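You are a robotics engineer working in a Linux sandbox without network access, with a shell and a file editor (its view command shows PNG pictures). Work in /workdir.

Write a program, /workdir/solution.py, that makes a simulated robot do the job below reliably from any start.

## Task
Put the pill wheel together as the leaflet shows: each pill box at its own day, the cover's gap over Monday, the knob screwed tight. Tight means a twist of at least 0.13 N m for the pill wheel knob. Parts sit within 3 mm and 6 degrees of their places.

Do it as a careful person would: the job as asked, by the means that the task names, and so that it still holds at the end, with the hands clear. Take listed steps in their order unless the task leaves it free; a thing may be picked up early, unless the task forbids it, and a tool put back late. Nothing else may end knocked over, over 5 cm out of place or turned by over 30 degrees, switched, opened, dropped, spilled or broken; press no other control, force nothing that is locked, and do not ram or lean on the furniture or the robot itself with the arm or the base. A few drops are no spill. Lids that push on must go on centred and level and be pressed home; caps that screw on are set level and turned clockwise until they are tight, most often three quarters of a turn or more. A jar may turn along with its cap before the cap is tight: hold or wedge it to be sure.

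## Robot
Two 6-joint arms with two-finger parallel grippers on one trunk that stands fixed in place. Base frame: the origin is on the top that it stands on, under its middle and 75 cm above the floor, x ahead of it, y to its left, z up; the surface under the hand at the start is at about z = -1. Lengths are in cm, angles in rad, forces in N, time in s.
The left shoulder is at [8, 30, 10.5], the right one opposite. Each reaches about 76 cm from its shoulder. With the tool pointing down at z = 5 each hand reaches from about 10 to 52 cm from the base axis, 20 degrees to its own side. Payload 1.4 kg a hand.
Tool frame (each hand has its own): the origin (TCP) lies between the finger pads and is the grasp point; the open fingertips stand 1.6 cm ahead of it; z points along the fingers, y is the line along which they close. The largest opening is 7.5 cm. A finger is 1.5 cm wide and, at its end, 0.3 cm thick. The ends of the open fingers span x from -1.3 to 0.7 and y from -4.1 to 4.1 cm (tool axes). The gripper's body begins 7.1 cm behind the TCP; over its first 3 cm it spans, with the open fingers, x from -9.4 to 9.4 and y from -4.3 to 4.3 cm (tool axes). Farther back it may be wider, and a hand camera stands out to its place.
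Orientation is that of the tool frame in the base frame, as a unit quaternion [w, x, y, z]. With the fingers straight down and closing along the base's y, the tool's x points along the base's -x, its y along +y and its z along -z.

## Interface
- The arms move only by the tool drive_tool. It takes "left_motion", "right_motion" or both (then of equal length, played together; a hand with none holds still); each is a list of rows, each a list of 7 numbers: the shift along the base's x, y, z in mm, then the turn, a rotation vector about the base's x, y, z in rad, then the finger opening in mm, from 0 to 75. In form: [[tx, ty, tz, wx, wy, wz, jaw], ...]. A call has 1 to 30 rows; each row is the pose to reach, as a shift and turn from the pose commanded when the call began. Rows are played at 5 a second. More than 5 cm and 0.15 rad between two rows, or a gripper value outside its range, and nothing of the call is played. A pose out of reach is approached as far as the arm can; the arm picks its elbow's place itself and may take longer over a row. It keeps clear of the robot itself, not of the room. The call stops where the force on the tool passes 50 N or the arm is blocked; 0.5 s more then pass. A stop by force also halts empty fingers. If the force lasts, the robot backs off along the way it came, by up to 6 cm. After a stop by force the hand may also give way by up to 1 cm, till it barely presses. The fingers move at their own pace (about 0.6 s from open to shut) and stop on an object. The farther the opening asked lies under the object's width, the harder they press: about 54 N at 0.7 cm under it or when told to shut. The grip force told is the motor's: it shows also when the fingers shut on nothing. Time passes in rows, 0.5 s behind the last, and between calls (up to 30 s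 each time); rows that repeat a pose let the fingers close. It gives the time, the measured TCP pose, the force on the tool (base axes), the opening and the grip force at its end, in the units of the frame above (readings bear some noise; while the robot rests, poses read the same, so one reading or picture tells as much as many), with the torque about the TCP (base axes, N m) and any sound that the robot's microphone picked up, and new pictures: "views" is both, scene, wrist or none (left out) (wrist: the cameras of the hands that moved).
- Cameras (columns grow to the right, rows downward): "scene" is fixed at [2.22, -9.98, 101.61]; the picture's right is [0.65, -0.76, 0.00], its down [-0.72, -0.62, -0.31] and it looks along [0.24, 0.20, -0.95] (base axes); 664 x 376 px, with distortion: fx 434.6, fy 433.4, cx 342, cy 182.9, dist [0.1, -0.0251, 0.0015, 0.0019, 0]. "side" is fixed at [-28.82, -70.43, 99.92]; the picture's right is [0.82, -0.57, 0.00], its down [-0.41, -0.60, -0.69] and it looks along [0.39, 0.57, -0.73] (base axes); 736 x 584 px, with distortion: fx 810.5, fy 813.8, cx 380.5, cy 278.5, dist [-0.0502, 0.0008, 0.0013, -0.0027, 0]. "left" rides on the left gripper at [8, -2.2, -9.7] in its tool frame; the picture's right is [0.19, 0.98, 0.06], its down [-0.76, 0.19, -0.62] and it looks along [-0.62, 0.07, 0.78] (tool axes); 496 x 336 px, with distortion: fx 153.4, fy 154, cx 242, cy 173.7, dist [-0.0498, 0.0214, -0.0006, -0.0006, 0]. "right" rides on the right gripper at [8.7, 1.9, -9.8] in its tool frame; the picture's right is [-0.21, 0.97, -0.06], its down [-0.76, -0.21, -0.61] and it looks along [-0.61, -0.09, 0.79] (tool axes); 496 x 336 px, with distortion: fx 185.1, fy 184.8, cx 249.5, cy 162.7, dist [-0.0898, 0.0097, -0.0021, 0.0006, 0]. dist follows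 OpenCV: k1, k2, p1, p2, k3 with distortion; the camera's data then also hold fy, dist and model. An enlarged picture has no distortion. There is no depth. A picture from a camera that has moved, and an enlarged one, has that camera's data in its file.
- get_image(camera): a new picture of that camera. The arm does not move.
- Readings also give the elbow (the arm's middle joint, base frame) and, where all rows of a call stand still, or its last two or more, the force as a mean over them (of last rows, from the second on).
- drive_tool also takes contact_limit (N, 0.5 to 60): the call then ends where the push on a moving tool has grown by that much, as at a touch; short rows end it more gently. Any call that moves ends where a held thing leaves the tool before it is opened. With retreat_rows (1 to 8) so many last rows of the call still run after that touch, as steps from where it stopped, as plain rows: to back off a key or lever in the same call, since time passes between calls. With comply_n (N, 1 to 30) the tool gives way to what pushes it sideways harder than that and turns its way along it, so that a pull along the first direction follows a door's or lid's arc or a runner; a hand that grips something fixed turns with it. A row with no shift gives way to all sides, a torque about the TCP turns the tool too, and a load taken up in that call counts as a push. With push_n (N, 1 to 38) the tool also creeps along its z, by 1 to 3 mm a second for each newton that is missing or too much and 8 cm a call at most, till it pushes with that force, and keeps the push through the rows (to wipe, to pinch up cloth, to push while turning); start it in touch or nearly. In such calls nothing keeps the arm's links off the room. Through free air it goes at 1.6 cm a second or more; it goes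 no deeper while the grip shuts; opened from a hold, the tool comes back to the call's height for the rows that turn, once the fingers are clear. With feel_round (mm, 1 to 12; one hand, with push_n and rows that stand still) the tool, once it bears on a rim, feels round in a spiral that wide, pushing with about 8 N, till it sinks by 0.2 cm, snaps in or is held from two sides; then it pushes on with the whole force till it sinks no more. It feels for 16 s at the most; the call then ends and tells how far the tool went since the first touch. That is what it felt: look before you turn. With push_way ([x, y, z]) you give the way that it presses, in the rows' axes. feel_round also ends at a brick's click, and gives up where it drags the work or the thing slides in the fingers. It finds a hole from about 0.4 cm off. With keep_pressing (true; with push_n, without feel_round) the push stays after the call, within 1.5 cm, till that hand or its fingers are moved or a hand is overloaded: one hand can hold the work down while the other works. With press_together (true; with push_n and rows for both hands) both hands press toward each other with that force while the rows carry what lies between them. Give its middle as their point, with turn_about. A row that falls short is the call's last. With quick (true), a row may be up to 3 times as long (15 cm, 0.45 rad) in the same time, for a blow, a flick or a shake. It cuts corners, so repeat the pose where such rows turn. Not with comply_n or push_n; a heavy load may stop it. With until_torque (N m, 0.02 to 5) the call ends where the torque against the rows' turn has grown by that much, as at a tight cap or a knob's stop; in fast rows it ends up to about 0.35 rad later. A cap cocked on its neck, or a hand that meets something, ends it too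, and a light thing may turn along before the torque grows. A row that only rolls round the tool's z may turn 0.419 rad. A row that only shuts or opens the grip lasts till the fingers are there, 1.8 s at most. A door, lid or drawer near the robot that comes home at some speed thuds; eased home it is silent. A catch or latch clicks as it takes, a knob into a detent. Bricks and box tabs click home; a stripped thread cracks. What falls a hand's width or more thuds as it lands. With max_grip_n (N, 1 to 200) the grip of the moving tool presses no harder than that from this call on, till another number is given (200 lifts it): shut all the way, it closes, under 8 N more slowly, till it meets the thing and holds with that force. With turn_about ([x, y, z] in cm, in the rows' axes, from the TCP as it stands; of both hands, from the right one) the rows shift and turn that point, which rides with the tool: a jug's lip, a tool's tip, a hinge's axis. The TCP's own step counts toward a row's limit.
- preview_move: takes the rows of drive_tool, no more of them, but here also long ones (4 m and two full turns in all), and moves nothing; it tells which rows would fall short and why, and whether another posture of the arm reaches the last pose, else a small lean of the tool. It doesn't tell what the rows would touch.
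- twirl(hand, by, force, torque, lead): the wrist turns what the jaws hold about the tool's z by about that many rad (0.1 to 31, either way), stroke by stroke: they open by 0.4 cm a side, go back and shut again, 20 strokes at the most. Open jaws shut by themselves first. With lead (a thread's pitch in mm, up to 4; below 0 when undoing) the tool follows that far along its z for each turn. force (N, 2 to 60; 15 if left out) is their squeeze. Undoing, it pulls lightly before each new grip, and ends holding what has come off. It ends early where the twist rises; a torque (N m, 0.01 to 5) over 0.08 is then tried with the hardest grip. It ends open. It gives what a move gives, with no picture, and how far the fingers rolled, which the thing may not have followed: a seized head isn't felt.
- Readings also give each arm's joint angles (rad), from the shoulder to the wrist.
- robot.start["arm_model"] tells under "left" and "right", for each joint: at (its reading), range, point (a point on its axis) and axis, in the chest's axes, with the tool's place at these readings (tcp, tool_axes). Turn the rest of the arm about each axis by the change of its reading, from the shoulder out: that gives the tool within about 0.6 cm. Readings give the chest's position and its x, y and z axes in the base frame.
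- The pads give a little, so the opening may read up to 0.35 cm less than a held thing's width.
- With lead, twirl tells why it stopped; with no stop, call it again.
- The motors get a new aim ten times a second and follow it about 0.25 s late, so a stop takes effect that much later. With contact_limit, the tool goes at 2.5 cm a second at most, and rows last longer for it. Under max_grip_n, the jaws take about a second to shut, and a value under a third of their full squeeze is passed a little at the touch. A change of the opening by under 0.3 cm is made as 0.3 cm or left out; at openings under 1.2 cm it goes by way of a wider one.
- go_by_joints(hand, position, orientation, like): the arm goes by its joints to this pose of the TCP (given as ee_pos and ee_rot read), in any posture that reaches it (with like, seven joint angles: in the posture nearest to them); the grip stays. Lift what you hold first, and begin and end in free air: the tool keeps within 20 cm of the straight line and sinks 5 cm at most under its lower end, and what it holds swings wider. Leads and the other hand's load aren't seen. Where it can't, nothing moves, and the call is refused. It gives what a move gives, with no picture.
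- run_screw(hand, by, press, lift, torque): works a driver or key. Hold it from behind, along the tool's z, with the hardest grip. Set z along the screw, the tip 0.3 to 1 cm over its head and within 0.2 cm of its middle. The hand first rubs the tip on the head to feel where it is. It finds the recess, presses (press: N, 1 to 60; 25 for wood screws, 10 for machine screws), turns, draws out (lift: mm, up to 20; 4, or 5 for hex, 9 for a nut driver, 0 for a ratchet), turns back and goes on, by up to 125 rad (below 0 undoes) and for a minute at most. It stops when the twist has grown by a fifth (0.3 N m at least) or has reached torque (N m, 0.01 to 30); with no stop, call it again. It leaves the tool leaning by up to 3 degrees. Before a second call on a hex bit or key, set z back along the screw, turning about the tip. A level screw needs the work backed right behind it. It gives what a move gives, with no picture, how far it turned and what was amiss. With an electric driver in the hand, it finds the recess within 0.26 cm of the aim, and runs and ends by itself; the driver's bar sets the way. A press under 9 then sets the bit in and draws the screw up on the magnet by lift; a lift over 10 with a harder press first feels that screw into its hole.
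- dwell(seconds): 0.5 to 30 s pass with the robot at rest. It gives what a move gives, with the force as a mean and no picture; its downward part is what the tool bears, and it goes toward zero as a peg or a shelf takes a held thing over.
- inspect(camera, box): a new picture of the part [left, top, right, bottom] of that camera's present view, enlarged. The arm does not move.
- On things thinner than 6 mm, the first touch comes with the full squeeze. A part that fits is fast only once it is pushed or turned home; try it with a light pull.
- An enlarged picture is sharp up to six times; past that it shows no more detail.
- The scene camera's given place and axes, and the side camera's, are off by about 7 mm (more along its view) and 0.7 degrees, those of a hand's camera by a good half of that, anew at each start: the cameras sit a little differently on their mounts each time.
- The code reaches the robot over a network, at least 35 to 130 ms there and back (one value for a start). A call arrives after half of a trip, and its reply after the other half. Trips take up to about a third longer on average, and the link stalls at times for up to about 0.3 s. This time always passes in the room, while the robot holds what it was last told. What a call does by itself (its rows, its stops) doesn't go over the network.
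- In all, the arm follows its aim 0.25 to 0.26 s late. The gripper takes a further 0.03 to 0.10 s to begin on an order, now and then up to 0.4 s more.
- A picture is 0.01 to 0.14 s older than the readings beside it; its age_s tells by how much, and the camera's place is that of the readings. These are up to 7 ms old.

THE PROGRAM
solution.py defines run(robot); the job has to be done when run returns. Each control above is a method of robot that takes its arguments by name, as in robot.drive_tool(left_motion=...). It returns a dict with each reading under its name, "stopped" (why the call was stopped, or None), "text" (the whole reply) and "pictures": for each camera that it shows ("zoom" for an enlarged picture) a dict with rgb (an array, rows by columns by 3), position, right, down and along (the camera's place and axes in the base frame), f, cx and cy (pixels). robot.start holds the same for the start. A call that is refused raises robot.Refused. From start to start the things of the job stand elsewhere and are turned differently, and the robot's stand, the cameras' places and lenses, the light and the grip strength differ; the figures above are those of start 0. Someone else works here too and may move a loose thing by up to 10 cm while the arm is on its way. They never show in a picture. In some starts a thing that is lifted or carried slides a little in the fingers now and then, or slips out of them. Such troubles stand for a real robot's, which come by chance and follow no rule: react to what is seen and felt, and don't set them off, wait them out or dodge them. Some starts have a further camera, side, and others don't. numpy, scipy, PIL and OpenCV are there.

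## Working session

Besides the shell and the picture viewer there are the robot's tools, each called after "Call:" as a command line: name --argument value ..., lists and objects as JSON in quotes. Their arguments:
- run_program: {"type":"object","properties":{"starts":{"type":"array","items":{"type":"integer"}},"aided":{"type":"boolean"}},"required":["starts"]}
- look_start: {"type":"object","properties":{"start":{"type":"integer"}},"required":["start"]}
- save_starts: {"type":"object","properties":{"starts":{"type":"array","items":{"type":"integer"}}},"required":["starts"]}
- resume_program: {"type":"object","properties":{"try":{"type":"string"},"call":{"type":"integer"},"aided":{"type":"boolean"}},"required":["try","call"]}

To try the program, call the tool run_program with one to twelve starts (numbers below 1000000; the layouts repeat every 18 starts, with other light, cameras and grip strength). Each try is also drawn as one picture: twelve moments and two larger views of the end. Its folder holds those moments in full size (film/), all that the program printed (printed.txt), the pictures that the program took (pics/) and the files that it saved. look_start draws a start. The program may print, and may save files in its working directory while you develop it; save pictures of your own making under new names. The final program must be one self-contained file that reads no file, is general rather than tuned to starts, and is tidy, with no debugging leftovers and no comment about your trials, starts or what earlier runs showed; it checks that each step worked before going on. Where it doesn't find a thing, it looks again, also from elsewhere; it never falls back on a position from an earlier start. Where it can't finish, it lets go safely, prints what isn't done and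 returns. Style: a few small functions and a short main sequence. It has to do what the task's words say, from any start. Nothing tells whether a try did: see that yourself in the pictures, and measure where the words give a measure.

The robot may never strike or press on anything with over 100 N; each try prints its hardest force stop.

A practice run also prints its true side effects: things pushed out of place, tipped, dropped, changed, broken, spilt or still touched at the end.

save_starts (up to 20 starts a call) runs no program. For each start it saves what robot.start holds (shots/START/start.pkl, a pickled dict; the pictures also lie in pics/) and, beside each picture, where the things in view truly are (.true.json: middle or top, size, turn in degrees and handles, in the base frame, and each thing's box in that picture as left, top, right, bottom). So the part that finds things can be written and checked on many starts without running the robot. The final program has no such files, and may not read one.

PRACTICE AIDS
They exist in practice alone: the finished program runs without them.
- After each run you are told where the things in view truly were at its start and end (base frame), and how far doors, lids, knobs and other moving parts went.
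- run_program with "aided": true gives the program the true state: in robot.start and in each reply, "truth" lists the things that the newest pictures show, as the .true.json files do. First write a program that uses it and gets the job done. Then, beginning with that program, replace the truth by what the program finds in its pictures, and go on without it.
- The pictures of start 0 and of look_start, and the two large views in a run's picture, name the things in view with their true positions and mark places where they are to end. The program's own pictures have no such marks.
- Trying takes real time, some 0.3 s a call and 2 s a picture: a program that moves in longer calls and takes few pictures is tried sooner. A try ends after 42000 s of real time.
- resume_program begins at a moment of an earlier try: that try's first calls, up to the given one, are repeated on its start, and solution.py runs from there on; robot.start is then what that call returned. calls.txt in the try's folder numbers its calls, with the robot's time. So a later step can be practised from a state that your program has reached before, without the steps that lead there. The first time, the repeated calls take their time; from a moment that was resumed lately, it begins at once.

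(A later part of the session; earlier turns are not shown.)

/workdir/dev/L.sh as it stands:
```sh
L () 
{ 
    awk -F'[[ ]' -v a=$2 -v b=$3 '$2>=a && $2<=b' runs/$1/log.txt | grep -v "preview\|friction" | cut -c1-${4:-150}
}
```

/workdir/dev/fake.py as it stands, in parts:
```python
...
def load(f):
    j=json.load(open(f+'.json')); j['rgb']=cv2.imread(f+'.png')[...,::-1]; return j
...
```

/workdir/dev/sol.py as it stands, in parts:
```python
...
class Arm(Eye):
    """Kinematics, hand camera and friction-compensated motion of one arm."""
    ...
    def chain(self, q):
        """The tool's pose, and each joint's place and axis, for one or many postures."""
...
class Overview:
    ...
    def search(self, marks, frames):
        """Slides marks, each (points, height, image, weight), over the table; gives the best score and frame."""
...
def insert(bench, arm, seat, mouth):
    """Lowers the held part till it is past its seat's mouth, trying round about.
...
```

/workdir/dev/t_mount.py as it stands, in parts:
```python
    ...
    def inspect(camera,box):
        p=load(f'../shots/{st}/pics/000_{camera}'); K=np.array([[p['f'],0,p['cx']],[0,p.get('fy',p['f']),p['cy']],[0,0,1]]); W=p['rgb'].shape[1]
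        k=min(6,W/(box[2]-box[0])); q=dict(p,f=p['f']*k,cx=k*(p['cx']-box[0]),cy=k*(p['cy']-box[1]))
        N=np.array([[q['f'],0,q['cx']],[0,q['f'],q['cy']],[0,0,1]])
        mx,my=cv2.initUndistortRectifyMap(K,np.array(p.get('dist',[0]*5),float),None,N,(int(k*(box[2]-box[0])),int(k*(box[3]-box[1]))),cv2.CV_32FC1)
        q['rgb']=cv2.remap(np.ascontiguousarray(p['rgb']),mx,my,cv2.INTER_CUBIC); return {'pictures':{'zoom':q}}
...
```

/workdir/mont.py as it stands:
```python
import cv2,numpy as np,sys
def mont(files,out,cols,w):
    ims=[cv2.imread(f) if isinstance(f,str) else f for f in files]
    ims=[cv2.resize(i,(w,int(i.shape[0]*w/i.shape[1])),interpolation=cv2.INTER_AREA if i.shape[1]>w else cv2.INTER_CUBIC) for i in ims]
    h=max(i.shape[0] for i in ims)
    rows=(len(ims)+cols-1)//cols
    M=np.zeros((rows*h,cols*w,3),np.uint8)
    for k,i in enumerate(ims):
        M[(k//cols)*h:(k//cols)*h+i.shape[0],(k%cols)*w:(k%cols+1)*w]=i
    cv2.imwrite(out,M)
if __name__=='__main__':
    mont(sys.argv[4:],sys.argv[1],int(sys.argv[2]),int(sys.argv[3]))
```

```bash
cd /workdir; d=runs/049_start351; n=$(grep -n "SEATED cover" $d/log.txt | head -1 | cut -d: -f1); tail -n +$n $d/log.txt | grep -v "preview_move" | head -80 | cut -c1-150
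```

```text
[368 533s] SEATED cover (0.6 0.3 0.3 -0.0 0.5 -0.1)
[370 537s]   wheel 0.90 d (2.2 -0.9 -1.3 -0.3 -0.2 -0.2)
[371 537s]   see r cov 0.96 d (-0.5 -0.4 0.2 0.2 -0.6 -0.2) seat (0.6 0.4 0.2 -0.1 0.6 -0.2)
[371 537s] MISPLACED [] (0.6 0.4 0.2 -0.1 0.6 -0.2)
[372 537s] PLAN knob right from (28.4 15.6 -0.5) lean (20) w (3.1) to (38.3 -11.6 7.9) True
[374 543s]   see r kno 0.90 d (-1.5 3.1 -1.2 0.9 -0.3 -0.3) z (-0.12)
[376 546s]   see r kno 0.94 d (-0.6 0.7 1.7 0.5 0.1 0.0) z (0.05)
[380 552s]   see r kno 0.97 d (-0.5 0.1 -0.4 -0.0 0.1 0.5) z (1.24)
[380 552s]   picked gap 2.81 grip 17.1 hold (-0.3 -0.4 0.3 0.3 0.1 -0.5)
[382 557s]   see r kno 0.98 d (0.1 0.1 -0.1 -0.1 -0.3 -1.6) seat (0.1 0.2 24.6 -0.2 -0.3 162.9)
[383 557s]   wheel 0.92 d (-0.7 1.5 0.0 0.1 0.3 0.1) load (0.0 1.6 24.6 0.2 -0.4 162.8)
[385 559s]   see r kno 0.93 d (0.2 0.2 -0.1 0.4 -0.2 0.5) seat (0.4 -1.4 17.1 0.1 1.2 165.5)
[386 559s]   wheel 0.92 d (-0.1 0.4 -0.0 0.1 0.1 0.1) load (0.4 -1.1 17.1 0.2 1.1 165.4)
[388 561s]   wheel 0.93 d (0.9 -0.7 0.3 -0.1 -0.2 -0.1) load (0.2 -0.7 17.0 0.2 0.9 165.4)
[395 570s]   wheel 0.90 d (-0.2 -0.2 -0.5 -0.1 0.2 -0.1) load (0.5 -0.4 9.8 -1.1 0.0 165.4)
[395 570s] LOWER kno (1.3) (0.5 -0.4 9.8 -1.1 0.0 165.4) aim (0.0 0.0) cam (-9 -7 9) L (43)
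[398 573s]   see r kno 0.95 d (0.1 0.0 0.4 0.7 -1.9 -0.4) seat (-1.8 -1.1 17.4 3.1 0.8 164.8)
[399 573s]   wheel 0.93 d (-2.6 0.2 0.6 0.0 -0.2 0.6) load (-4.6 -0.6 16.7 2.8 0.8 164.1)
[403 578s]   wheel 0.93 d (0.3 -1.1 -0.4 0.0 0.2 -0.1) load (-1.6 -2.0 16.5 1.7 1.4 164.4)
[410 587s]   wheel 0.93 d (0.0 0.7 -0.1 0.2 0.0 -0.1) load (-1.1 -0.5 7.1 -0.0 -0.3 164.4)
[410 587s] LOWER kno (4.0) (-1.1 -0.5 7.1 -0.0 -0.3 164.4) aim (-1.4 -0.6) cam (-9 -7 9) L (36)
[410 587s] INSERTED knob 30
[413 591s]   wheel 0.94 d (0.2 -0.2 0.7 0.0 -0.1 -0.0)
[414 591s]   see r kno 0.85 d (0.4 -0.0 0.1 0.4 -1.5 1.4) seat (-1.4 -0.7 6.6 2.1 0.3 165.8)
[414 591s] SEATED knob (-1.4 -0.7 6.6 2.1 0.3 165.8)
[415 591s] PLAN knob right from (38.1 -11.5 6.2) lean (0) w (3.1) to (38.1 -11.5 8.0) True
[417 596s]   wheel 0.82 d (-1.0 -2.2 0.1 -0.2 -0.2 0.0)
[418 596s]   see r kno 0.83 d (1.2 0.2 0.0 0.1 0.4 15.7) seat (-1.2 -0.0 4.9 -0.0 -0.3 -14.3)
[424 608s] STROKE gap 3.0 False (0.08 0.09 0.06) False
[427 615s]   wheel 0.82 d (-1.8 2.5 0.4 0.2 -0.0 0.3)
[428 615s]   see r kno 0.94 d (1.3 0.1 0.4 0.0 0.5 15.8) seat (-1.3 0.1 6.0 0.1 -0.5 -14.6)
[434 627s] STROKE gap 3.0 False (0.07 0.12 0.05) False
[437 633s]   wheel 0.84 d (0.2 0.4 -0.3 -0.0 0.1 -0.0)
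[438 633s]   see r kno 0.93 d (0.9 0.5 -1.6 -0.1 0.6 15.3) seat (-1.0 -0.3 5.8 0.3 -0.6 -15.0)
[444 645s] STROKE gap 2.96 False (0.06 0.08 0.07) False
[447 652s]   wheel 0.85 d (0.0 -0.0 0.2 0.0 0.0 0.0)
[448 652s]   see r kno 0.94 d (0.9 0.4 -0.9 0.2 0.6 14.6) seat (-0.9 -0.3 5.7 -0.0 -0.6 -15.8)
[454 664s] STROKE gap 2.96 False (0.05 0.10 0.07) False
[457 670s]   wheel 0.84 d (-0.5 0.1 -0.2 -0.0 0.1 -0.0)
[458 670s]   see r kno 0.91 d (0.6 0.4 -1.3 0.2 0.7 13.6) seat (-0.7 -0.3 5.6 -0.0 -0.8 -16.7)
[464 682s] STROKE gap 2.96 False (0.09 0.06 0.12) False
[467 689s]   wheel 0.85 d (0.2 -0.3 0.1 -0.0 -0.1 0.0)
[468 689s]   see r kno 0.90 d (1.1 0.4 -1.8 -0.2 0.5 13.3) seat (-1.2 -0.2 4.7 0.3 -0.5 -17.0)
[474 700s] STROKE gap 2.96 False (0.09 0.08 0.08) False
[477 707s]   wheel 0.83 d (0.0 0.2 0.2 0.0 0.1 -0.1)
[478 707s]   see r kno 0.91 d (0.6 0.4 -0.6 0.2 0.8 13.5) seat (-0.7 -0.3 4.9 -0.0 -0.8 -16.8)
[484 719s] STROKE gap 2.96 False (0.08 0.05 0.08) False
[487 725s]   wheel 0.83 d (0.1 -0.3 -0.1 -0.1 -0.0 0.0)
[488 725s]   see r kno 0.88 d (0.7 0.4 -1.3 0.1 0.7 12.8) seat (-0.7 -0.3 4.7 0.1 -0.7 -17.5)
[494 737s] STROKE gap 2.96 False (0.06 0.07 0.10) False
[497 744s]   wheel 0.83 d (-0.3 0.2 0.0 -0.0 -0.1 0.0)
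[498 744s]   see r kno 0.87 d (1.0 0.3 -1.6 -0.0 0.6 12.5) seat (-1.0 -0.1 4.1 0.1 -0.6 -17.9)
[504 756s] STROKE gap 2.96 False (0.11 0.11 0.09) False
[507 762s]   wheel 0.83 d (0.4 0.4 -0.1 0.2 -0.2 -0.1)
[508 762s]   see r kno 0.90 d (1.0 0.3 -1.4 -0.4 0.6 11.9) seat (-1.1 -0.2 3.9 0.5 -0.6 -18.4)
[514 774s] STROKE gap 2.96 False (0.06 0.06 0.09) False
[517 781s]   wheel 0.85 d (0.1 -0.0 -0.2 -0.1 0.2 -0.0)
[518 781s]   see r kno 0.87 d (1.0 0.3 -1.6 -0.1 0.5 11.3) seat (-1.1 -0.2 3.5 0.2 -0.5 -18.9)
[524 793s] STROKE gap 2.92 False (0.04 0.12 0.09) False
[527 799s]   wheel 0.84 d (-0.3 -0.2 0.3 0.0 0.0 0.0)
[528 799s]   see r kno 0.90 d (0.9 0.3 -0.9 -0.5 0.6 9.7) seat (-0.9 -0.1 3.4 0.6 -0.5 -20.5)
[534 811s] STROKE gap 2.92 False (0.10 0.05 0.07) False
[537 818s]   wheel 0.83 d (0.0 0.2 -0.2 0.0 0.2 -0.1)
[538 818s]   see r kno 0.91 d (0.7 0.3 -1.4 -0.2 0.5 10.4) seat (-0.7 -0.2 3.2 0.3 -0.5 -19.8)
[544 830s] STROKE gap 2.92 False (0.11 0.07 0.10) False
[547 836s]   wheel 0.84 d (-0.2 -0.0 0.4 -0.1 -0.2 0.0)
[548 836s]   see r kno 0.91 d (0.7 0.3 -1.1 -0.1 0.7 11.8) seat (-0.8 -0.2 2.8 0.2 -0.7 -18.4)
[554 848s] STROKE gap 2.96 False (0.06 0.07 0.07) False
[557 854s]   wheel 0.84 d (-0.1 -0.1 -0.3 -0.0 0.1 -0.0)
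[558 854s]   see r kno 0.89 d (0.8 0.3 -1.6 0.0 0.6 11.0) seat (-0.8 -0.2 2.5 0.1 -0.6 -19.2)
[564 866s] STROKE gap 2.92 False (0.10 0.04 0.08) False
[567 873s]   wheel 0.83 d (-0.1 0.0 0.2 -0.0 -0.1 -0.0)
[568 873s]   see r kno 0.90 d (0.8 0.3 -1.2 0.0 0.6 10.3) seat (-0.9 -0.2 2.1 0.1 -0.6 -19.9)
[574 885s] STROKE gap 2.92 False (0.11 0.05 0.13) False
[577 892s]   wheel 0.84 d (0.1 0.3 0.0 0.1 -0.2 -0.1)
[578 892s]   see r kno 0.88 d (1.2 0.3 -1.6 -0.4 0.6 9.5) seat (-1.2 -0.1 1.4 0.5 -0.5 -20.6)
[590 910s] STROKE gap 2.92 True (0.04 0.08 0.05 0.05 0.06 0.06 0.12 0.08 0.09) False
[593 916s]   wheel 0.86 d (-0.1 -0.1 -0.4 -0.1 0.2 0.1)
[594 916s]   see r kno 0.85 d (0.9 0.2 -1.2 -0.3 0.5 7.8) seat (-0.9 -0.1 1.6 0.4 -0.5 -22.4)
[606 935s] STROKE gap 2.89 True (0.07 0.07 0.09 0.11 0.09 0.11 0.10 0.09 0.05) False
```

```bash
cd /workdir && d=runs/049_start361; python3 - <<'EOF'
import re,numpy as np
for l in open('/workdir/runs/049_start361/log.txt'):
    m=re.search(r'wheel \d\.\d\d d \((.*?)\)',l)
    if 'PLAN' in l or 'SURVEY' in l or 'calib [' in l: print(l[:125].rstrip())
    elif m:
        v=np.array(m[1].split(),float)
        if np.hypot(*v[:2])>9: print(l[:110].rstrip())
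EOF
```

```text
[14 29s]   wheel 0.94 d (9.4 13.5 2.3 0.4 -2.7 0.3)
[20 41s]   wheel 0.96 d (1.8 9.0 -2.5 1.1 0.3 0.3)
[30 58s]   wheel 0.83 d (14.9 12.0 -4.0 -1.6 -1.2 -1.9)
[39 82s] calib ['(-6 -5 9 51 -1 -12)', '(17 -14 26 39 22 10)'] table (-0.69) dia (17.99) wheel (41.6 24.3) (-66.8)
[49 82s] SURVEY wheel (41.6 24.3) (-66.8) dia (17.99) Mo(42.3 38.2 2.0) Tu(36.6 3.9 166.9) We(19.2 3.1 -153.1) Th(48.2 34.4 -
[50 82s] PLAN Monday box left from (42.3 38.2 -0.7) lean (0) w (4.0) to (37.3 22.5 0.7) True
[80 146s] PLAN Tuesday box left from (36.6 3.9 -0.7) lean (10) w (4.0) to (37.2 26.7 0.8) True
[109 182s] PLAN Wednesday box right from (19.2 3.1 -0.7) lean (0) w (4.0) to (20.0 4.0 -0.7) False
[127 222s] PLAN Wednesday box right from (19.9 4.0 -0.8) lean (0) w (4.0) to (20.0 4.0 -0.7) False
[147 251s] PLAN Wednesday box left from (20.0 4.0 -0.7) lean (30) w (4.0) to (40.3 29.1 0.8) True
[179 302s] PLAN Thursday box left from (48.2 34.4 -0.7) lean (0) w (4.0) to (24.0 20.0 -0.7) False
[194 327s] PLAN Thursday box left from (23.9 20.2 -1.1) lean (0) w (4.0) to (44.8 27.9 0.9) True
[240 386s] PLAN Friday box left from (19.0 39.2 -0.7) lean (0) w (4.0) to (46.1 24.2 0.9) True
[276 431s] PLAN Friday box left from (46.0 24.0 1.5) lean (10) w (4.0) to (46.2 24.2 0.9) True
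[279 435s] PLAN Friday box left from (46.0 25.1 0.8) lean (10) w (4.0) to (46.2 24.2 0.9) True
[282 438s] PLAN Friday box left from (46.0 24.0 1.5) lean (0) w (4.0) to (46.2 24.2 0.9) True
[286 447s] PLAN Saturday box right from (37.6 -13.8 -0.7) lean (0) w (4.0) to (26.0 0.0 -0.7) False
[307 482s] PLAN Saturday box right from (26.0 -0.0 -0.9) lean (10) w (4.0) to (26.0 0.0 -0.7) False
[325 501s] PLAN Saturday box right from (25.7 -0.0 -0.8) lean (10) w (4.0) to (26.0 0.0 -0.7) False
[345 520s] PLAN Saturday box right from (26.1 -0.2 -0.9) lean (20) w (4.0) to (26.0 0.0 -0.7) False
[363 540s] PLAN Saturday box right from (26.2 -0.1 -0.8) lean (10) w (4.0) to (26.0 0.0 -0.7) False
[382 569s] PLAN Saturday box left from (26.0 0.0 -0.7) lean (20) w (4.0) to (44.2 20.6 0.9) True
[419 629s] PLAN Sunday box left from (34.5 38.0 -0.7) lean (0) w (4.0) to (26.0 34.0 -0.7) False
[434 654s] PLAN Sunday box left from (26.1 34.1 -0.9) lean (0) w (4.0) to (40.3 19.8 0.9) True
[495 722s] PLAN cover left from (23.6 -18.1 -0.7) lean (20) w (3.8) to (41.6 24.4 4.0) True
[533 780s] PLAN knob left from (30.9 43.6 -0.7) lean (0) w (3.1) to (41.6 24.5 7.7) True
[562 818s] PLAN knob left from (41.4 24.4 5.9) lean (0) w (3.1) to (41.4 24.4 7.7) True
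```

```bash
cd /workdir && . dev/L.sh; L 049_start351 606 720 | grep -v preview | cut -c1-150 | head -30; awk '$1>=578 && $1<=690' runs/049_start351/joints.txt | awk '{print $1,$3,$(NF-5),$(NF-4),$(NF-3),$NF}' | paste - - - | head -32; head -12 runs/049_start361/log.txt | cut -c1-100; ls runs/049_start361/pics | head -5
```

```text
[606 935s] STROKE gap 2.89 True (0.07 0.07 0.09 0.11 0.09 0.11 0.10 0.09 0.05) False
[609 941s]   wheel 0.85 d (-0.1 0.0 0.4 0.1 -0.2 0.0)
[610 941s]   see r kno 0.84 d (1.4 0.3 -1.4 -0.2 0.3 5.7) seat (-1.4 -0.1 0.8 0.2 -0.3 -24.5)
[622 960s] STROKE gap 2.85 True (0.09 0.11 0.07 0.09 0.11 0.10 0.08 0.05 0.10) False
[625 966s]   wheel 0.85 d (-0.2 0.4 -0.2 -0.0 0.3 -0.1)
[626 966s]   see r kno 0.85 d (1.0 0.3 -1.2 -0.3 0.3 1.1) seat (-1.0 -0.2 0.9 0.4 -0.3 -28.9)
[638 984s] STROKE gap 2.85 True (0.06 0.06 0.08 0.04 0.07 0.09 0.08 0.08 0.09) False
[641 991s]   wheel 0.86 d (0.0 0.1 0.1 -0.1 -0.0 -0.0)
[642 991s]   see r kno 0.87 d (1.1 0.3 -1.3 -0.2 0.5 0.2) seat (-1.1 -0.1 0.4 0.3 -0.5 -29.8)
[654 1009s] STROKE gap 2.81 True (0.08 0.06 0.09 0.09 0.05 0.08 0.07 0.07 0.07) False
[657 1015s]   wheel 0.85 d (-0.1 -0.1 0.1 0.1 -0.2 -0.1)
[658 1015s]   see r kno 0.84 d (1.4 0.4 -1.5 -0.2 0.4 -0.1) seat (-1.4 -0.2 -0.3 0.2 -0.4 -30.0)
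[670 1034s] STROKE gap 2.85 True (0.07 0.09 0.06 0.11 0.07 0.06 0.08 0.08 0.09) False
[673 1040s]   wheel 0.85 d (0.1 0.3 0.0 -0.1 0.0 0.0)
[674 1040s]   see r kno 0.88 d (1.1 0.3 -0.9 -0.2 0.5 0.0) seat (-1.2 -0.1 -0.2 0.3 -0.5 -29.9)
[686 1059s] STROKE gap 2.85 True (0.06 0.08 0.09 0.11 0.09 0.10 0.05 0.10 0.11) False
[689 1065s]   wheel 0.85 d (-0.3 -0.1 -0.0 -0.0 0.1 0.0)
[690 1065s]   see r kno 0.86 d (1.0 0.3 -1.3 -0.1 0.5 0.0) seat (-1.1 -0.2 -0.4 0.2 -0.5 -29.9)
[702 1084s] STROKE gap 2.85 True (0.09 0.08 0.07 0.08 0.06 0.08 0.07 0.09 0.05) False
[705 1090s]   wheel 0.85 d (-0.0 0.1 -0.3 -0.0 0.2 -0.0)
[706 1090s]   see r kno 0.87 d (1.2 0.4 -1.6 -0.4 0.2 0.0) seat (-1.2 -0.2 -0.8 0.4 -0.2 -29.9)
[718 1108s] STROKE gap 2.81 True (0.05 0.09 0.07 0.07 0.04 0.12 0.06 0.09 0.21) False
579 3 (7.1 3.8 2.0) -0.02)	580 4 (6.9 4.4 1.6) -0.01)	581 4 (6.5 2.8 7.0) 0.04)
582 4 (3.0 1.5 12.1) 0.08)	583 4 (4.6 2.4 12.7) 0.05)	584 4 (7.3 2.4 6.6) 0.05)
585 4 (4.9 1.0 9.5) 0.06)	586 4 (6.1 1.8 5.8) 0.06)	587 4 (6.5 1.5 6.5) 0.12)
588 4 (5.5 0.8 6.3) 0.08)	589 4 (5.3 1.9 5.1) 0.09)	590 3 (-7.4 -2.6 -0.2) 0.03)
591 4 (-6.2 -1.8 -2.0) 0.04)	592 21 (-5.8 -5.0 -2.4) -0.06)	595 3 (-7.6 -3.5 -3.0) -0.05)
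596 4 (-7.7 -4.9 -0.3) -0.07)	597 4 (5.9 2.3 6.2) 0.07)	598 4 (5.3 1.0 12.7) 0.07)
599 4 (6.3 1.8 9.3) 0.09)	600 4 (6.3 2.5 6.7) 0.11)	601 4 (4.4 -0.1 12.0) 0.09)
602 4 (6.7 1.2 6.1) 0.11)	603 4 (8.0 1.7 4.9) 0.10)	604 4 (5.6 2.0 5.4) 0.09)
605 4 (5.5 0.7 5.6) 0.05)	606 3 (-7.8 -2.6 -0.1) -0.05)	607 4 (-5.1 -2.5 -3.0) -0.02)
608 21 (-6.3 -4.2 -2.6) -0.03)	611 3 (6.2 3.4 1.6) -0.07)	612 4 (5.6 3.0 1.4) -0.05)
613 4 (7.1 4.2 4.8) 0.09)	614 4 (4.8 1.5 12.5) 0.11)	615 4 (6.4 1.2 4.7) 0.07)
616 4 (3.8 0.4 11.3) 0.09)	617 4 (6.6 2.2 5.9) 0.11)	618 4 (6.4 2.4 5.3) 0.10)
619 4 (5.4 0.8 5.4) 0.08)	620 4 (3.7 0.6 4.4) 0.05)	621 4 (4.9 0.7 5.2) 0.10)
622 3 (-7.6 -3.0 -0.1) 0.10)	623 4 (-7.4 -2.6 -2.0) 0.05)	624 21 (-7.1 -3.5 -1.5) -0.03)
627 3 (-1.1 -0.5 1.9) 0.01)	628 4 (3.9 1.3 4.7) 0.04)	629 4 (7.1 2.3 5.5) 0.06)
630 4 (3.1 1.2 10.8) 0.06)	631 4 (6.1 1.0 4.8) 0.08)	632 4 (3.5 0.0 11.0) 0.04)
633 4 (5.5 1.9 3.4) 0.07)	634 4 (6.7 1.0 5.1) 0.09)	635 4 (5.6 1.5 4.9) 0.08)
636 4 (6.0 0.9 4.2) 0.08)	637 4 (5.9 1.6 4.5) 0.09)	638 3 (-8.8 -3.7 -3.9) 0.08)
639 4 (-5.5 -2.7 -2.3) 0.04)	640 21 (-6.9 -4.0 -2.7) -0.04)	643 3 (7.0 3.2 1.9) -0.01)
644 4 (7.7 2.4 1.3) -0.05)	645 4 (6.3 3.1 9.1) 0.08)	646 4 (4.9 0.6 11.4) 0.06)
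647 4 (6.9 2.8 7.0) 0.09)	648 4 (4.7 0.9 12.2) 0.09)	649 4 (6.5 0.9 6.6) 0.05)
650 4 (6.1 1.1 6.5) 0.08)	651 4 (5.0 2.1 5.8) 0.07)	652 4 (4.1 0.1 6.4) 0.07)
653 4 (5.2 2.4 5.6) 0.07)	654 3 (-8.8 -3.4 -0.3) 0.00)	655 4 (-6.4 -2.7 -2.1) 0.05)
656 21 (-6.5 -3.1 -2.0) -0.08)	659 3 (6.8 3.7 1.4) -0.04)	660 4 (6.8 2.5 1.5) -0.08)
661 4 (7.1 2.9 6.1) 0.07)	662 4 (5.5 1.7 11.9) 0.09)	663 4 (4.4 2.0 4.3) 0.06)
664 4 (3.0 1.3 11.2) 0.11)	665 4 (6.1 2.2 6.3) 0.07)	666 4 (5.9 1.9 5.5) 0.06)
667 4 (6.9 2.3 6.5) 0.08)	668 4 (5.4 0.8 6.4) 0.08)	669 4 (5.5 2.5 6.5) 0.09)
670 3 (-7.3 -2.6 -0.5) -0.08)	671 4 (-6.1 -2.0 -2.0) -0.01)	672 21 (-5.0 -3.3 -2.7) -0.06)
675 3 (8.2 3.2 1.1) -0.03)	676 4 (6.1 3.7 0.8) -0.02)	677 4 (6.6 1.9 8.0) 0.06)
678 4 (5.7 1.5 12.0) 0.08)	679 4 (6.1 1.8 6.4) 0.09)	680 4 (4.7 1.7 12.3) 0.11)
681 4 (5.7 1.6 5.9) 0.09)	682 4 (6.9 2.0 5.5) 0.10)	683 4 (5.3 1.6 5.1) 0.05)
684 4 (6.8 1.4 5.7) 0.10)	685 4 (5.4 2.1 6.2) 0.11)	686 3 (-8.1 -3.1 0.5) -0.07)
[4 10s] friction left (-8 -10 -15 -15 -11 -11 8 10 15 15 11 11)
[6 14s] friction right (-7 -12 -16 -13 -10 -12 7 12 16 13 10 12)
[11 22s]   wheel 0.96 d (1.6 2.2 11.6 -0.7 -0.0 -3.2)
[13 29s] mount left 0.85 (0.2 0.4 6.1 0.0 0.0 -0.3)
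[14 29s]   wheel 0.94 d (9.4 13.5 2.3 0.4 -2.7 0.3)
[16 33s]   wheel 0.96 d (3.5 -4.7 -3.5 -0.6 -0.4 0.2)
[18 37s]   wheel 0.95 d (-4.5 -6.3 2.7 -1.1 -0.2 -0.1)
[20 41s]   wheel 0.96 d (1.8 9.0 -2.5 1.1 0.3 0.3)
[25 58s] mount right 0.95 (-0.9 -3.2 3.1 0.0 -0.0 -0.1)
[26 58s] SETBACK see_wheel the wheel is not where it was share 0.28
[27 58s] SETBACK see_wheel the wheel is not where it was share 0.12
[28 58s] SETBACK see_wheel the wheel is not where it was share 0.17
000_left.json
000_left.png
000_right.json
000_right.png
000_scene.json
```

```bash
cd /workdir && d=runs/049_start351/fit; python3 mont.py v/a.jpg 4 400 $d/383.jpg $d/413.jpg $d/417.jpg $d/427.jpg $d/517.jpg $d/593.jpg $d/657.jpg $d/705.jpg && ls runs/049_start361/pics/*scene.png | head -4;  python3 mont.py v/b.jpg 2 664 $(ls runs/049_start361/pics/*scene.png | head -2)
```

```text
runs/049_start361/pics/000_scene.png
```

View /workdir/v/a.jpg

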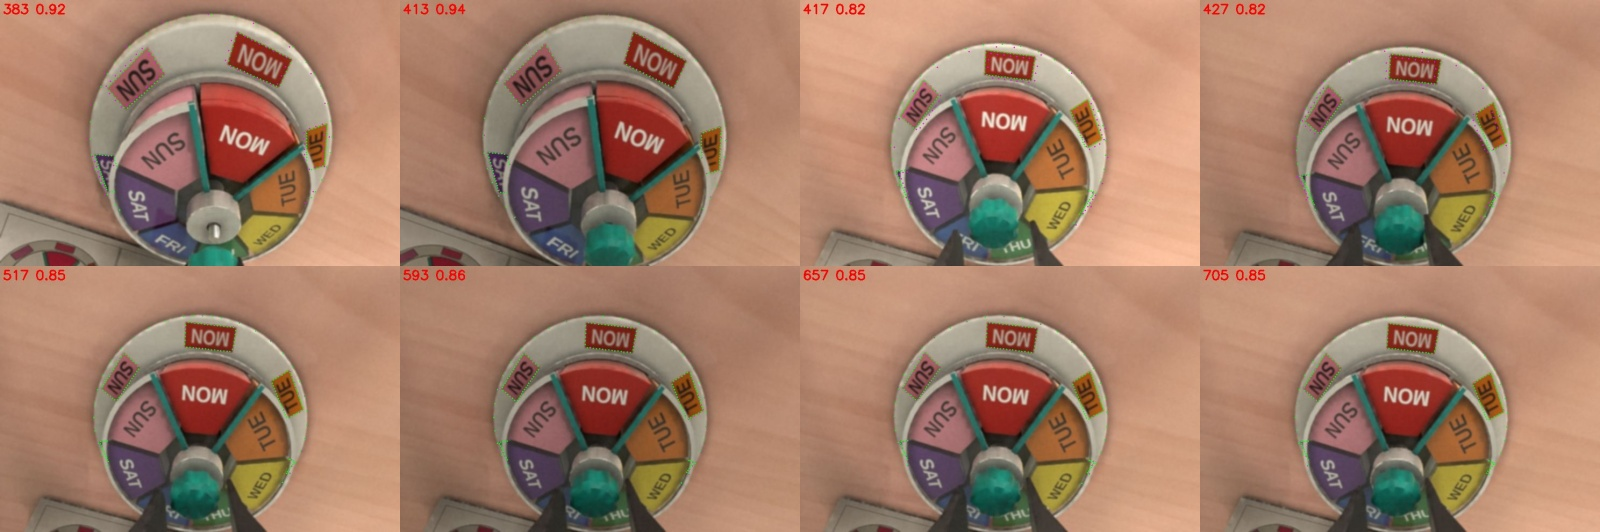

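View /workdir/v/b.jpg

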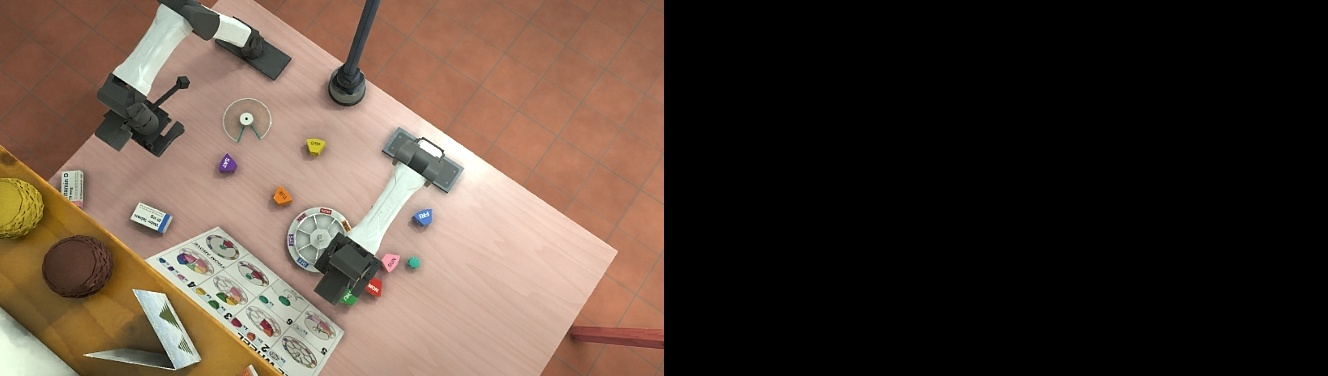

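```bash
cd /workdir && . dev/L.sh; L 049_start351 718 760 | grep -v preview | cut -c1-150 | head -14; awk '$1>=716 && $1<=745' runs/049_start351/joints.txt | cut -c1-150 | head -24; head -12 runs/049_start361/joints.txt | cut -c1-150; cat runs/049_start361/printed.txt | head -5
```

```text
[718 1108s] STROKE gap 2.81 True (0.05 0.09 0.07 0.07 0.04 0.12 0.06 0.09 0.21) False
[721 1115s]   wheel 0.88 d (0.1 0.2 0.2 0.1 -0.2 0.0)
[722 1115s]   see r kno 0.86 d (1.3 0.3 -1.3 -0.3 0.2 0.5) seat (-1.3 -0.1 -1.3 0.4 -0.2 -29.4)
[732 1130s] STROKE gap 2.89 True (0.13 0.07 0.14 0.14 0.17 0.23 0.64) True
[738 1146s]   wheel 0.93 d (2.7 -0.6 -1.0 -0.2 0.1 -0.3)
[739 1146s]   see r cov 0.91 d (-0.2 0.1 0.4 0.2 -0.6 -24.1) seat (0.2 -0.1 0.4 -0.3 0.6 -24.1)
[741 1151s]   wheel 0.90 d (-0.2 1.3 0.5 0.5 -0.2 0.2)
[742 1151s]   see r cov 0.91 d (-0.3 -0.0 0.4 0.2 -0.1 -24.1) seat (0.3 -0.0 0.4 -0.2 0.2 -24.1)
[742 1151s] MISPLACED ['cover'] (0.3 -0.0 0.4 -0.2 0.2 -24.1)
[753 1177s]   wheel 0.95 d (-0.3 -1.8 0.5 -0.3 -0.4 -2.2)
[754 1177s] SURVEY wheel (38.0 -11.4) (-83.1) dia (17.88)
[757 1188s]   wheel 0.94 d (0.3 -0.8 0.1 -0.1 0.2 0.1)
[758 1188s]   see r cov 0.91 d (-0.1 0.1 0.3 0.2 -0.4 -24.1) seat (0.0 -0.1 0.3 -0.2 0.4 -24.1)
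[760 1192s]   wheel 0.90 d (-0.5 1.6 0.7 0.3 -0.1 0.3)
716 r 4 moved (-5.3 -30.9 43.2 -12.9 -0.0 175.0) lead (-1.7 -9.7 27.4 -19.7 -14.3 10.7) F (6.9 2.1 4.3) (-0.16 0.29 0.09)
717 r 4 moved (-0.5 -26.2 37.4 -10.2 2.3 164.1) lead (-2.7 -12.9 31.2 -21.3 -16.5 19.7) F (7.3 2.8 4.8) (-0.17 0.33 0.21)
718 r 3 moved (0.7 20.4 -32.0 34.2 -0.2 6.8) lead (-3.4 8.4 -12.6 12.7 -16.3 12.9) F (-7.2 -2.6 -3.6) (0.19 -0.40 0.04)
719 r 4 moved (-0.3 0.3 -5.0 7.7 -0.2 5.4) lead (-3.1 8.0 -7.6 5.1 -16.1 7.5) F (-6.1 -1.9 -1.6) (0.01 -0.08 0.08)
720 r 21 moved (101.5 185.2 -281.2 85.9 -0.2 -1469.8) lead (9.5 15.2 -9.1 9.3 -3.4 -10.7) F (-5.5 -3.6 -1.9) (-0.02 -0.06 -0.06)
723 r 3 moved (0.8 -11.5 15.6 -10.9 -6.9 0.2) lead (9.7 -26.4 20.1 -9.5 -8.7 1.2) F (7.7 3.3 2.3) (-0.10 0.03 -0.01)
724 r 4 moved (-0.2 -4.4 5.5 -4.7 -1.7 -0.1) lead (9.8 -22.1 14.6 -4.8 -7.0 1.2) F (6.4 3.2 0.9) (-0.18 -0.03 0.00)
725 r 4 moved (-17.1 -15.9 26.0 -21.0 12.2 145.1) lead (-0.3 14.4 43.1 -34.8 7.2 23.6) F (5.3 1.7 9.1) (0.07 0.06 0.13)
726 r 4 moved (-17.2 -7.5 13.5 -2.1 -3.3 159.0) lead (-0.7 35.0 47.1 -38.9 -15.2 21.5) F (5.6 2.0 12.8) (-0.10 -0.07 0.07)
727 r 4 moved (-16.7 -27.0 37.2 -21.1 3.1 158.7) lead (-0.5 -2.4 34.1 -26.3 -18.3 20.9) F (4.1 2.0 4.1) (-0.09 -0.06 0.14)
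728 r 4 moved (-13.0 -9.3 18.0 0.1 0.2 151.8) lead (-2.4 35.8 46.2 -36.7 -18.4 28.6) F (3.5 1.4 12.5) (-0.04 -0.40 0.14)
729 r 4 moved (-13.6 -32.5 45.2 -22.4 -0.1 159.8) lead (-1.8 -3.5 35.6 -25.9 -18.3 30.3) F (6.6 2.5 6.5) (-0.21 0.14 0.17)
730 r 4 moved (-10.8 -28.2 41.7 -16.2 1.4 163.9) lead (-1.8 -1.0 32.0 -22.0 -19.7 30.3) F (6.5 2.4 5.8) (-0.18 0.28 0.23)
731 r 4 moved (-3.6 -26.6 44.7 -26.0 -1.2 115.1) lead (-6.1 53.0 58.5 -46.0 -18.5 81.8) F (3.8 -0.5 16.5) (-0.13 -0.17 0.64)
732 r 3 moved (3.5 -3.4 -0.1 -0.0 1.6 -4.8) lead (1.6 1.9 -2.0 5.3 1.3 5.8) F (-0.8 0.3 1.2) (-0.11 0.02 0.18)
733 r 4 moved (-0.1 0.1 -0.1 -0.1 0.0 -0.0) lead (1.7 1.8 -1.9 5.4 1.2 5.8) F (-0.3 -1.0 -0.1) (0.05 0.05 0.02)
734 r 9 moved (0.1 -10.2 -116.3 117.5 0.3 -0.1) lead (4.9 -21.8 -15.6 16.5 2.5 1.0) F (0.6 -0.8 -3.0) (0.03 -0.05 0.04)
735 r 20 moved (-2314.6 -693.1 504.3 98.8 -6.7 -1150.1) lead (-8.5 19.0 -22.3 -11.7 1.0 -20.1) F (2.1 3.0 -4.2) (0.07 -0.01 -0.06)
737 r 28 moved (2365.4 666.5 -647.5 -71.0 -23.7 -81.7) lead (2.7 14.8 -18.1 2.2 15.3 -0.7) F (-6.1 -3.3 -3.1) (0.06 0.02 0.00)
740 r 11 moved (281.2 -219.4 319.9 -187.4 168.0 -812.1) lead (15.3 -23.1 24.5 -13.2 26.8 -2.2) F (4.5 3.7 3.4) (0.06 0.12 -0.04)
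743 r 15 moved (-750.1 -466.5 324.1 255.9 -148.2 874.9) lead (-9.4 -10.4 19.8 15.0 -7.9 10.0) F (3.3 1.6 2.5) (-0.05 -0.04 0.04)
744 l 17 moved (1893.6 -15.2 9.0 5.0 -21.7 6.9) lead (8.0 -1.6 -11.7 -2.4 1.7 8.6) F (-1.7 1.8 -1.6) (-0.05 0.01 -0.06)
745 l 6 moved (-51.4 -60.7 -45.0 -53.4 -46.3 -49.9) lead (-5.6 -9.3 -20.0 -7.6 -12.7 -9.1) F (-0.6 -1.5 -2.9) (0.04 0.08 0.08)
1 l 10 moved (-8.0 -728.5 576.2 5.2 3.8 -8.7) lead (-2.9 15.2 -20.9 3.4 7.0 -3.1) F (-3.0 -1.2 -2.6) (-0.01 -0.03 0.04)
2 r 10 moved (-1.7 -730.8 612.8 -32.9 7.5 -5.9) lead (-9.2 7.6 -15.7 -2.0 4.1 -9.9) F (-2.6 0.3 -3.7) (0.04 0.05 -0.01)
3 l 6 moved (-47.9 -60.1 -50.5 -41.8 -45.6 -46.9) lead (-9.1 -9.9 -14.5 -19.2 -13.4 -12.1) F (0.2 -1.3 -2.5) (0.02 0.08 0.06)
4 l 6 moved (47.9 69.5 50.3 41.8 45.6 46.9) lead (7.0 10.7 15.2 11.0 9.0 9.0) F (-1.0 0.9 2.4) (-0.01 -0.04 -0.03)
5 r 6 moved (-45.8 -56.2 -48.7 -44.5 -46.9 -44.9) lead (-11.2 -13.8 -16.3 -16.5 -12.1 -14.1) F (-0.1 1.7 -2.2) (-0.04 0.11 -0.09)
6 r 6 moved (50.9 66.0 48.6 46.1 48.9 43.9) lead (1.9 10.2 15.2 9.4 7.0 10.0) F (-0.2 -2.0 2.3) (0.05 -0.06 0.06)
7 l 17 moved (-1903.3 -19.1 -19.2 7.1 9.8 -12.0) lead (-7.6 -5.3 -1.4 22.5 8.4 -1.6) F (0.4 3.6 2.2) (0.05 -0.04 0.00)
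8 r 16 moved (-1908.5 -37.7 -6.5 6.9 11.1 -17.5) lead (-12.4 3.5 5.9 13.5 0.6 -3.4) F (0.6 -3.8 2.4) (-0.08 -0.02 0.00)
12 l 18 moved (1795.0 370.9 -166.1 -302.4 -172.1 820.6) lead (3.3 19.8 -26.8 -5.2 7.3 3.6) F (-5.2 -0.1 -2.7) (-0.08 0.04 -0.07)
15 l 11 moved (218.7 312.8 -666.3 381.2 162.3 -848.7) lead (7.3 22.7 -21.1 19.6 13.9 -10.1) F (-6.9 1.5 -5.9) (-0.12 -0.08 0.05)
17 l 11 moved (279.8 -173.1 469.4 -314.8 157.3 -837.0) lead (9.1 -25.8 16.8 -13.6 17.0 -5.0) F (5.9 -1.0 2.5) (-0.06 0.10 0.03)
19 l 13 moved (-330.1 134.5 -193.3 91.2 -209.7 1032.8) lead (-4.4 17.9 -15.4 14.5 -8.0 14.7) F (-6.9 -0.9 -3.1) (0.04 -0.06 -0.04)
The pill wheel is put together.
```

```bash
cd /workdir && d=runs/049_start351/fit; python3 mont.py v/a.jpg 3 520 $d/705.jpg $d/721.jpg $d/738.jpg $d/706.jpg $d/722.jpg $d/739.jpg; sed -n 1,142p src/p1_shapes.py | grep -n -i -E "knob|hub|shoulder|post|stud|finger" | cut -c1-170
```

```text
1:"""Assembles the pill wheel: the seven boxes, then the cover, then the knob.
27:FLOOR, WALL, SHOULDER, POST = 1.47, 2.215, 5.02, 8.0
28:BOX_HEIGHT, HUB_HEIGHT = 3.46, 1.76
98:KNOB_HEAD = np.vstack([prism(arc(1.685 + 0.085 * np.cos(np.arange(48) * np.pi / 3)), 0.64, 2.0), prism(arc(1.36), 2.31)])
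99:# The knob in convex pieces: its stem, and four pairs of opposite lobes.
100:KNOB_PIECES = [prism(arc(1.15), 0, 1)] + [KNOB_HEAD[(np.arange(144) + first) % 24 < 7] for first in (3, 9, 15, 21)]
102:          "cover": prism(arc(2.07), 0.17, HUB_HEIGHT),
103:          "knob": np.vstack([prism(arc(1.15), 0), KNOB_HEAD])}
110:WHEEL_BODIES = [prism(arc(7.75), 0, WALL - 0.05), prism(arc(0.95), 0, SHOULDER), prism(arc(0.42), 0, POST)]
118:# Cross-sections of a finger as (z, back x, front x, thickness), from the tip to the root.
119:FINGER = [(1.6, -0.55, 0.6, 0.27), (-1.0, -2.63, 0.65, 0.7), (-3.0, -4.6, 0.7, 1.5),
123:def finger_sections(gap, side, grow=0.0):
125:                  z + grow) for z, back, front, thick in FINGER]
```

View /workdir/v/a.jpg

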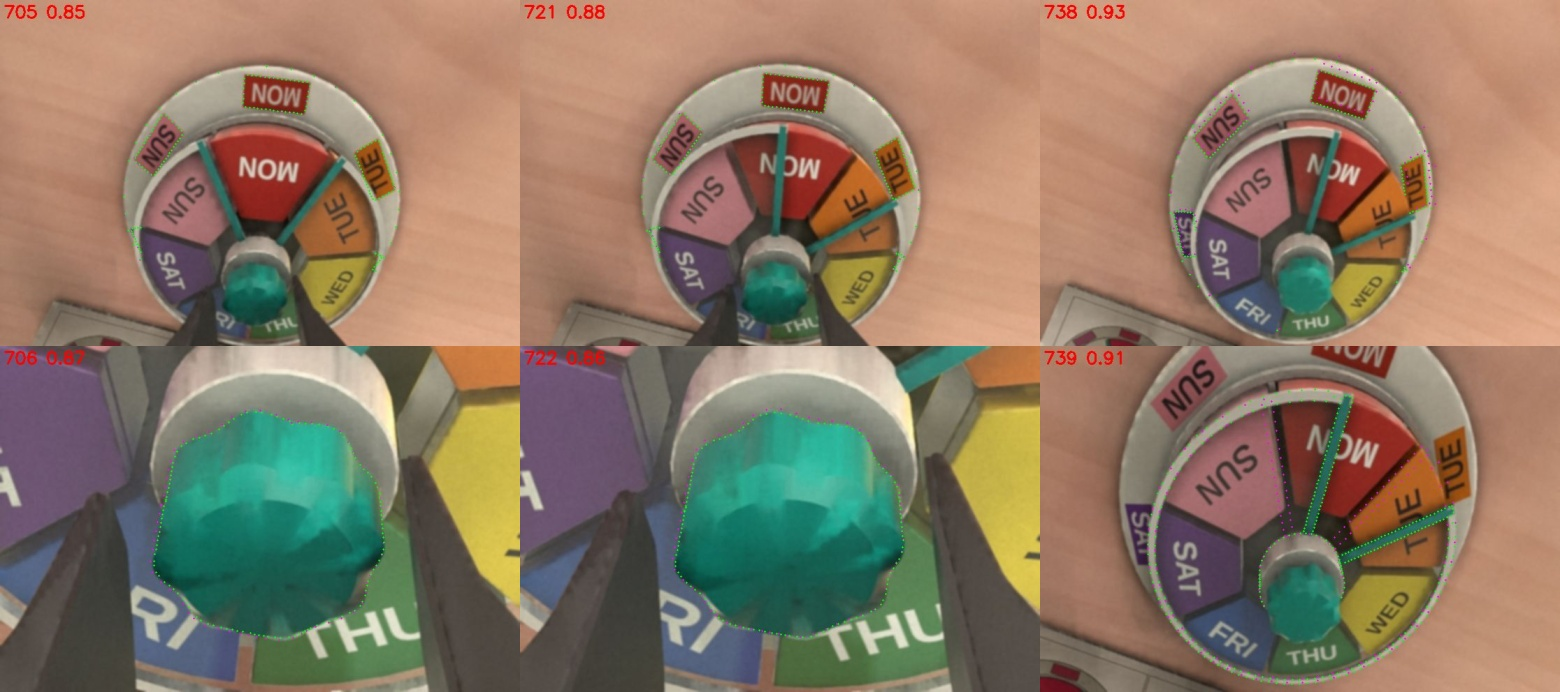

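```bash
cd /workdir && cat > dev/sink.py <<'EOF'
import sys,glob,re,pickle,numpy as np
sys.path.insert(0,'/workdir/dev')
import sol
def track(run):
    st=sorted(glob.glob(run+'/fit/state*.pkl'),key=lambda f:int(re.search(r'state(\d+)',f)[1]))[-1]
    S=pickle.load(open(st,'rb')); arms={}
    for d in S['arms']:
        a=sol.Arm.__new__(sol.Arm); vars(a).update(d); arms[a.name[0]]=a
    out={}
    for l in open(run+'/joints.txt'):
        c=int(l.split()[0])
        if c<=S['calls']: continue
        a=arms[l.split()[1]]; g=[np.array(x.split(),float) for x in re.findall(r'\((.*?)\)',l)]
        a.reading=a.reading+g[0]/1000; out[c]=(a.tool,g[2],g[3],a.chain(a.q+g[1]/1000)[0])
    return out
if __name__=='__main__':
  for run in sorted(r for g in sys.argv[2:] for r in glob.glob(f'/workdir/runs/{g}*')):
    T=track(run); L=open(run+'/log.txt').readlines()
    print(run[-12:],re.search(r'lean \S+',[l for l in L if 'PLAN' in l][-1])[0])
    for l in [l for l in L if 'STROKE' in l][-int(sys.argv[1]):]:
        c=int(l[1:].split()[0]); n=len(re.search(r'\((.*?)\)',l)[1].split())
        if c-n-1 not in T: continue
        z=lambda k:(T[k][0]@[0,0,1.6,1])[2]*10
        print('  ',c,' '.join(f'{z(k)-z(c-n-1):.1f}' for k in range(c-n,c+2)))
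EOF
python3 dev/sink.py 7 049_start351; python3 dev/sink.py 2 049_start35[2-9] 049_start36
```

```text
049_start351 lean (0)
   638 0.1 -0.7 -0.4 -0.8 -0.5 -0.5 -0.6 -0.7 -0.8 0.1 2.7
   654 -1.0 -1.4 -1.0 -1.7 -1.2 -1.4 -1.5 -1.6 -1.6 -1.0 -1.7
   670 -0.8 -1.4 -0.9 -1.4 -1.1 -1.3 -1.3 -1.6 -1.7 -1.5 -0.1
   686 -0.8 -1.4 -1.0 -1.6 -1.1 -1.3 -1.3 -1.4 -1.4 -1.0 0.1
   702 -0.5 -1.0 -0.8 -1.2 -0.7 -0.8 -1.0 -1.1 -1.3 -1.0 -0.5
   718 -0.0 -0.7 -0.2 -0.4 -0.4 -0.5 -0.6 -0.4 -0.7 0.2 1.4
   732 -0.9 -1.2 -0.7 -1.4 -0.8 -1.0 -2.6 -1.5 -1.5
049_start352 lean (0)
   928 -1.1 -1.5 -1.1 -1.8 -1.1 -1.4 -1.4 -1.5 -1.5 -1.4 -1.3
   941 -0.1 -0.9 -0.6 -0.6 -0.7 -1.5 -0.9 -0.9
049_start353 lean (0)
   714 -1.1 -1.3 -1.4 -1.5 -1.5 -1.7 -1.0 -2.0 -1.5 -1.4 -1.4
   726 -1.4 -1.5 -1.4 -1.4 -2.2 -1.5 -1.4
049_start354 lean (0)
   751 -2.1 -2.1 -2.1 -2.0 -0.7 -1.2 -0.5 -0.5 -0.4 -1.2 -0.7
   762 -1.1 -1.3 -1.2 -1.9 0.3 -0.1
049_start355 lean (0)
   907 -0.6 -0.7 -0.7 -1.2 -1.1 -1.2 -1.2 -1.2 -1.3 -0.9 0.8
   920 -0.6 -1.1 -1.2 -1.1 -1.6 -2.2 -1.7 -1.7
049_start356 lean (0)
   815 -0.5 -0.6 -0.8 -0.8 -1.1 -1.1 -1.3 -1.4 -1.4 -1.1 -1.4
   831 -0.4 -0.7 -0.7 -0.8 -0.6 -0.8 -0.9 -1.0 -1.0 -1.0 -1.2
049_start357 lean (0)
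   688 -1.1 -1.1 -1.2 -0.9 -1.4 -1.2 -1.7 -1.5 -1.3 -1.1 -0.3
   696 -1.2 -0.3 -0.3
049_start358 lean (0)
   739 -0.7 -1.8 -1.5 -1.0 -1.2 -1.3 -1.5 -1.6 -1.7 -1.3 1.3
   752 -0.2 -0.9 -0.2 -1.2 -0.5 -1.0 -0.7 -0.6
049_start359 lean (0)
   729 -2.0 -2.2 -2.4 -1.4 -2.6 -1.7 -2.8 -1.7 -2.2 -1.7 -0.9
   744 -1.0 -1.0 -0.9 -1.3 -0.4 -1.6 -0.4 -2.7 -0.7 -0.6
049_start360 lean (0)
   716 0.0 -0.7 -0.7 0.0 -0.9 -0.2 -0.2 -0.3 -0.3 -0.6 -0.3
   731 -1.7 -1.3 -1.9 -1.0 -1.2 -1.0 -2.2 -3.1 -1.8 -1.8
049_start361 lean (0)
   888 -2.5 -1.1 -2.7 -1.2 -2.7 -1.6 -1.5 -1.5 -1.6 -0.9 -0.6
   903 -2.5 -1.0 -2.6 -1.0 -2.7 -1.2 -1.3 -3.9 -1.8 -1.8
049_start362 lean (0)
   820 -1.9 -1.0 -2.1 -1.1 -2.1 -1.5 -1.4 -1.4 -1.5 -1.6 -1.3
   829 -0.1 -1.8 -0.2 -0.2
```

```bash
cd /workdir && cat > solution.py <<'EOF'
import cv2
def run(robot):
    for cam in ("right","side"):
        try:
            p=robot.get_image(camera=cam)["pictures"][cam]
        except Exception as e: print(cam,"none"); continue
        import numpy as np
        d=np.array([37.2,-11.8,6.5])-p["position"]
        u=p["cx"]+p["f"]*(d@p["right"])/(d@p["along"]); v=p["cy"]+p["f"]*(d@p["down"])/(d@p["along"])
        h=45 if cam=="side" else 70
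        z=robot.inspect(camera=cam,box=[int(u-h),int(v-h),int(u+h),int(v+h)])["pictures"]["zoom"]
        cv2.imwrite(cam+"_z.jpg",z["rgb"][...,::-1])
EOF
```

```text
(no output)
```

Call:
resume_program --try "049_start351" --call 716

```text
start 351: the program ran to its end; ended at 1106 s after 4 calls; force stops 0; side effects: pw cover is still touched; pw knob is still touched; picture: runs/050_start351/film.png
truly, at the start (base frame, cm): pill wheel base middle [37.5, -11.9, 3.3], turned -83.0 degrees; monday pill box middle [34.3, 0.1, 1.1], turned 172.0 degrees; tuesday pill box middle [33.9, 15.5, 1.1], turned -74.0 degrees; wednesday pill box middle [38.0, -27.6, 1.1], turned 142.0 degrees; thursday pill box middle [26.4, -31.3, 1.1], turned 89.0 degrees; friday pill box middle [39.9, -44.6, 1.1], turned -75.0 degrees; saturday pill box middle [41.9, 5.4, 1.1], turned -10.0 degrees; sunday pill box middle [19.9, -1.7, 1.1], turned 88.0 degrees; pill wheel cover middle [21.4, -47.3, 0.3], turned 54.0 degrees; pill wheel knob middle [27.8, 15.1, 0.5], turned 131.0 degrees; coaster middle [62.5, 27.3, -0.3], turned -71.0 degrees; pill wheel leaflet middle [60.3, -8.6, 12.7], turned -97.0 degrees; medicine box middle [61.7, -55.9, 0.7], turned -102.0 degrees
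truly, at the end (base frame, cm): pill wheel base middle [37.2, -11.8, 3.3], turned -83.0 degrees; monday pill box middle [32.6, -12.4, 2.7], turned -173.0 degrees; tuesday pill box middle [33.9, -8.5, 2.7], turned 135.0 degrees; wednesday pill box middle [37.7, -7.2, 2.7], turned 83.0 degrees; thursday pill box middle [41.1, -9.4, 2.7], turned 32.0 degrees; friday pill box middle [41.6, -13.4, 2.7], turned -18.0 degrees; saturday pill box middle [38.8, -16.2, 2.7], turned -70.0 degrees; sunday pill box middle [34.8, -15.8, 2.7], turned -122.0 degrees; pill wheel cover middle [37.6, -11.9, 5.2], turned 173.0 degrees; pill wheel knob middle [37.2, -11.8, 7.1], turned 10.0 degrees; pill wheel leaflet middle [60.3, -8.6, 12.7], turned -97.0 degrees
```

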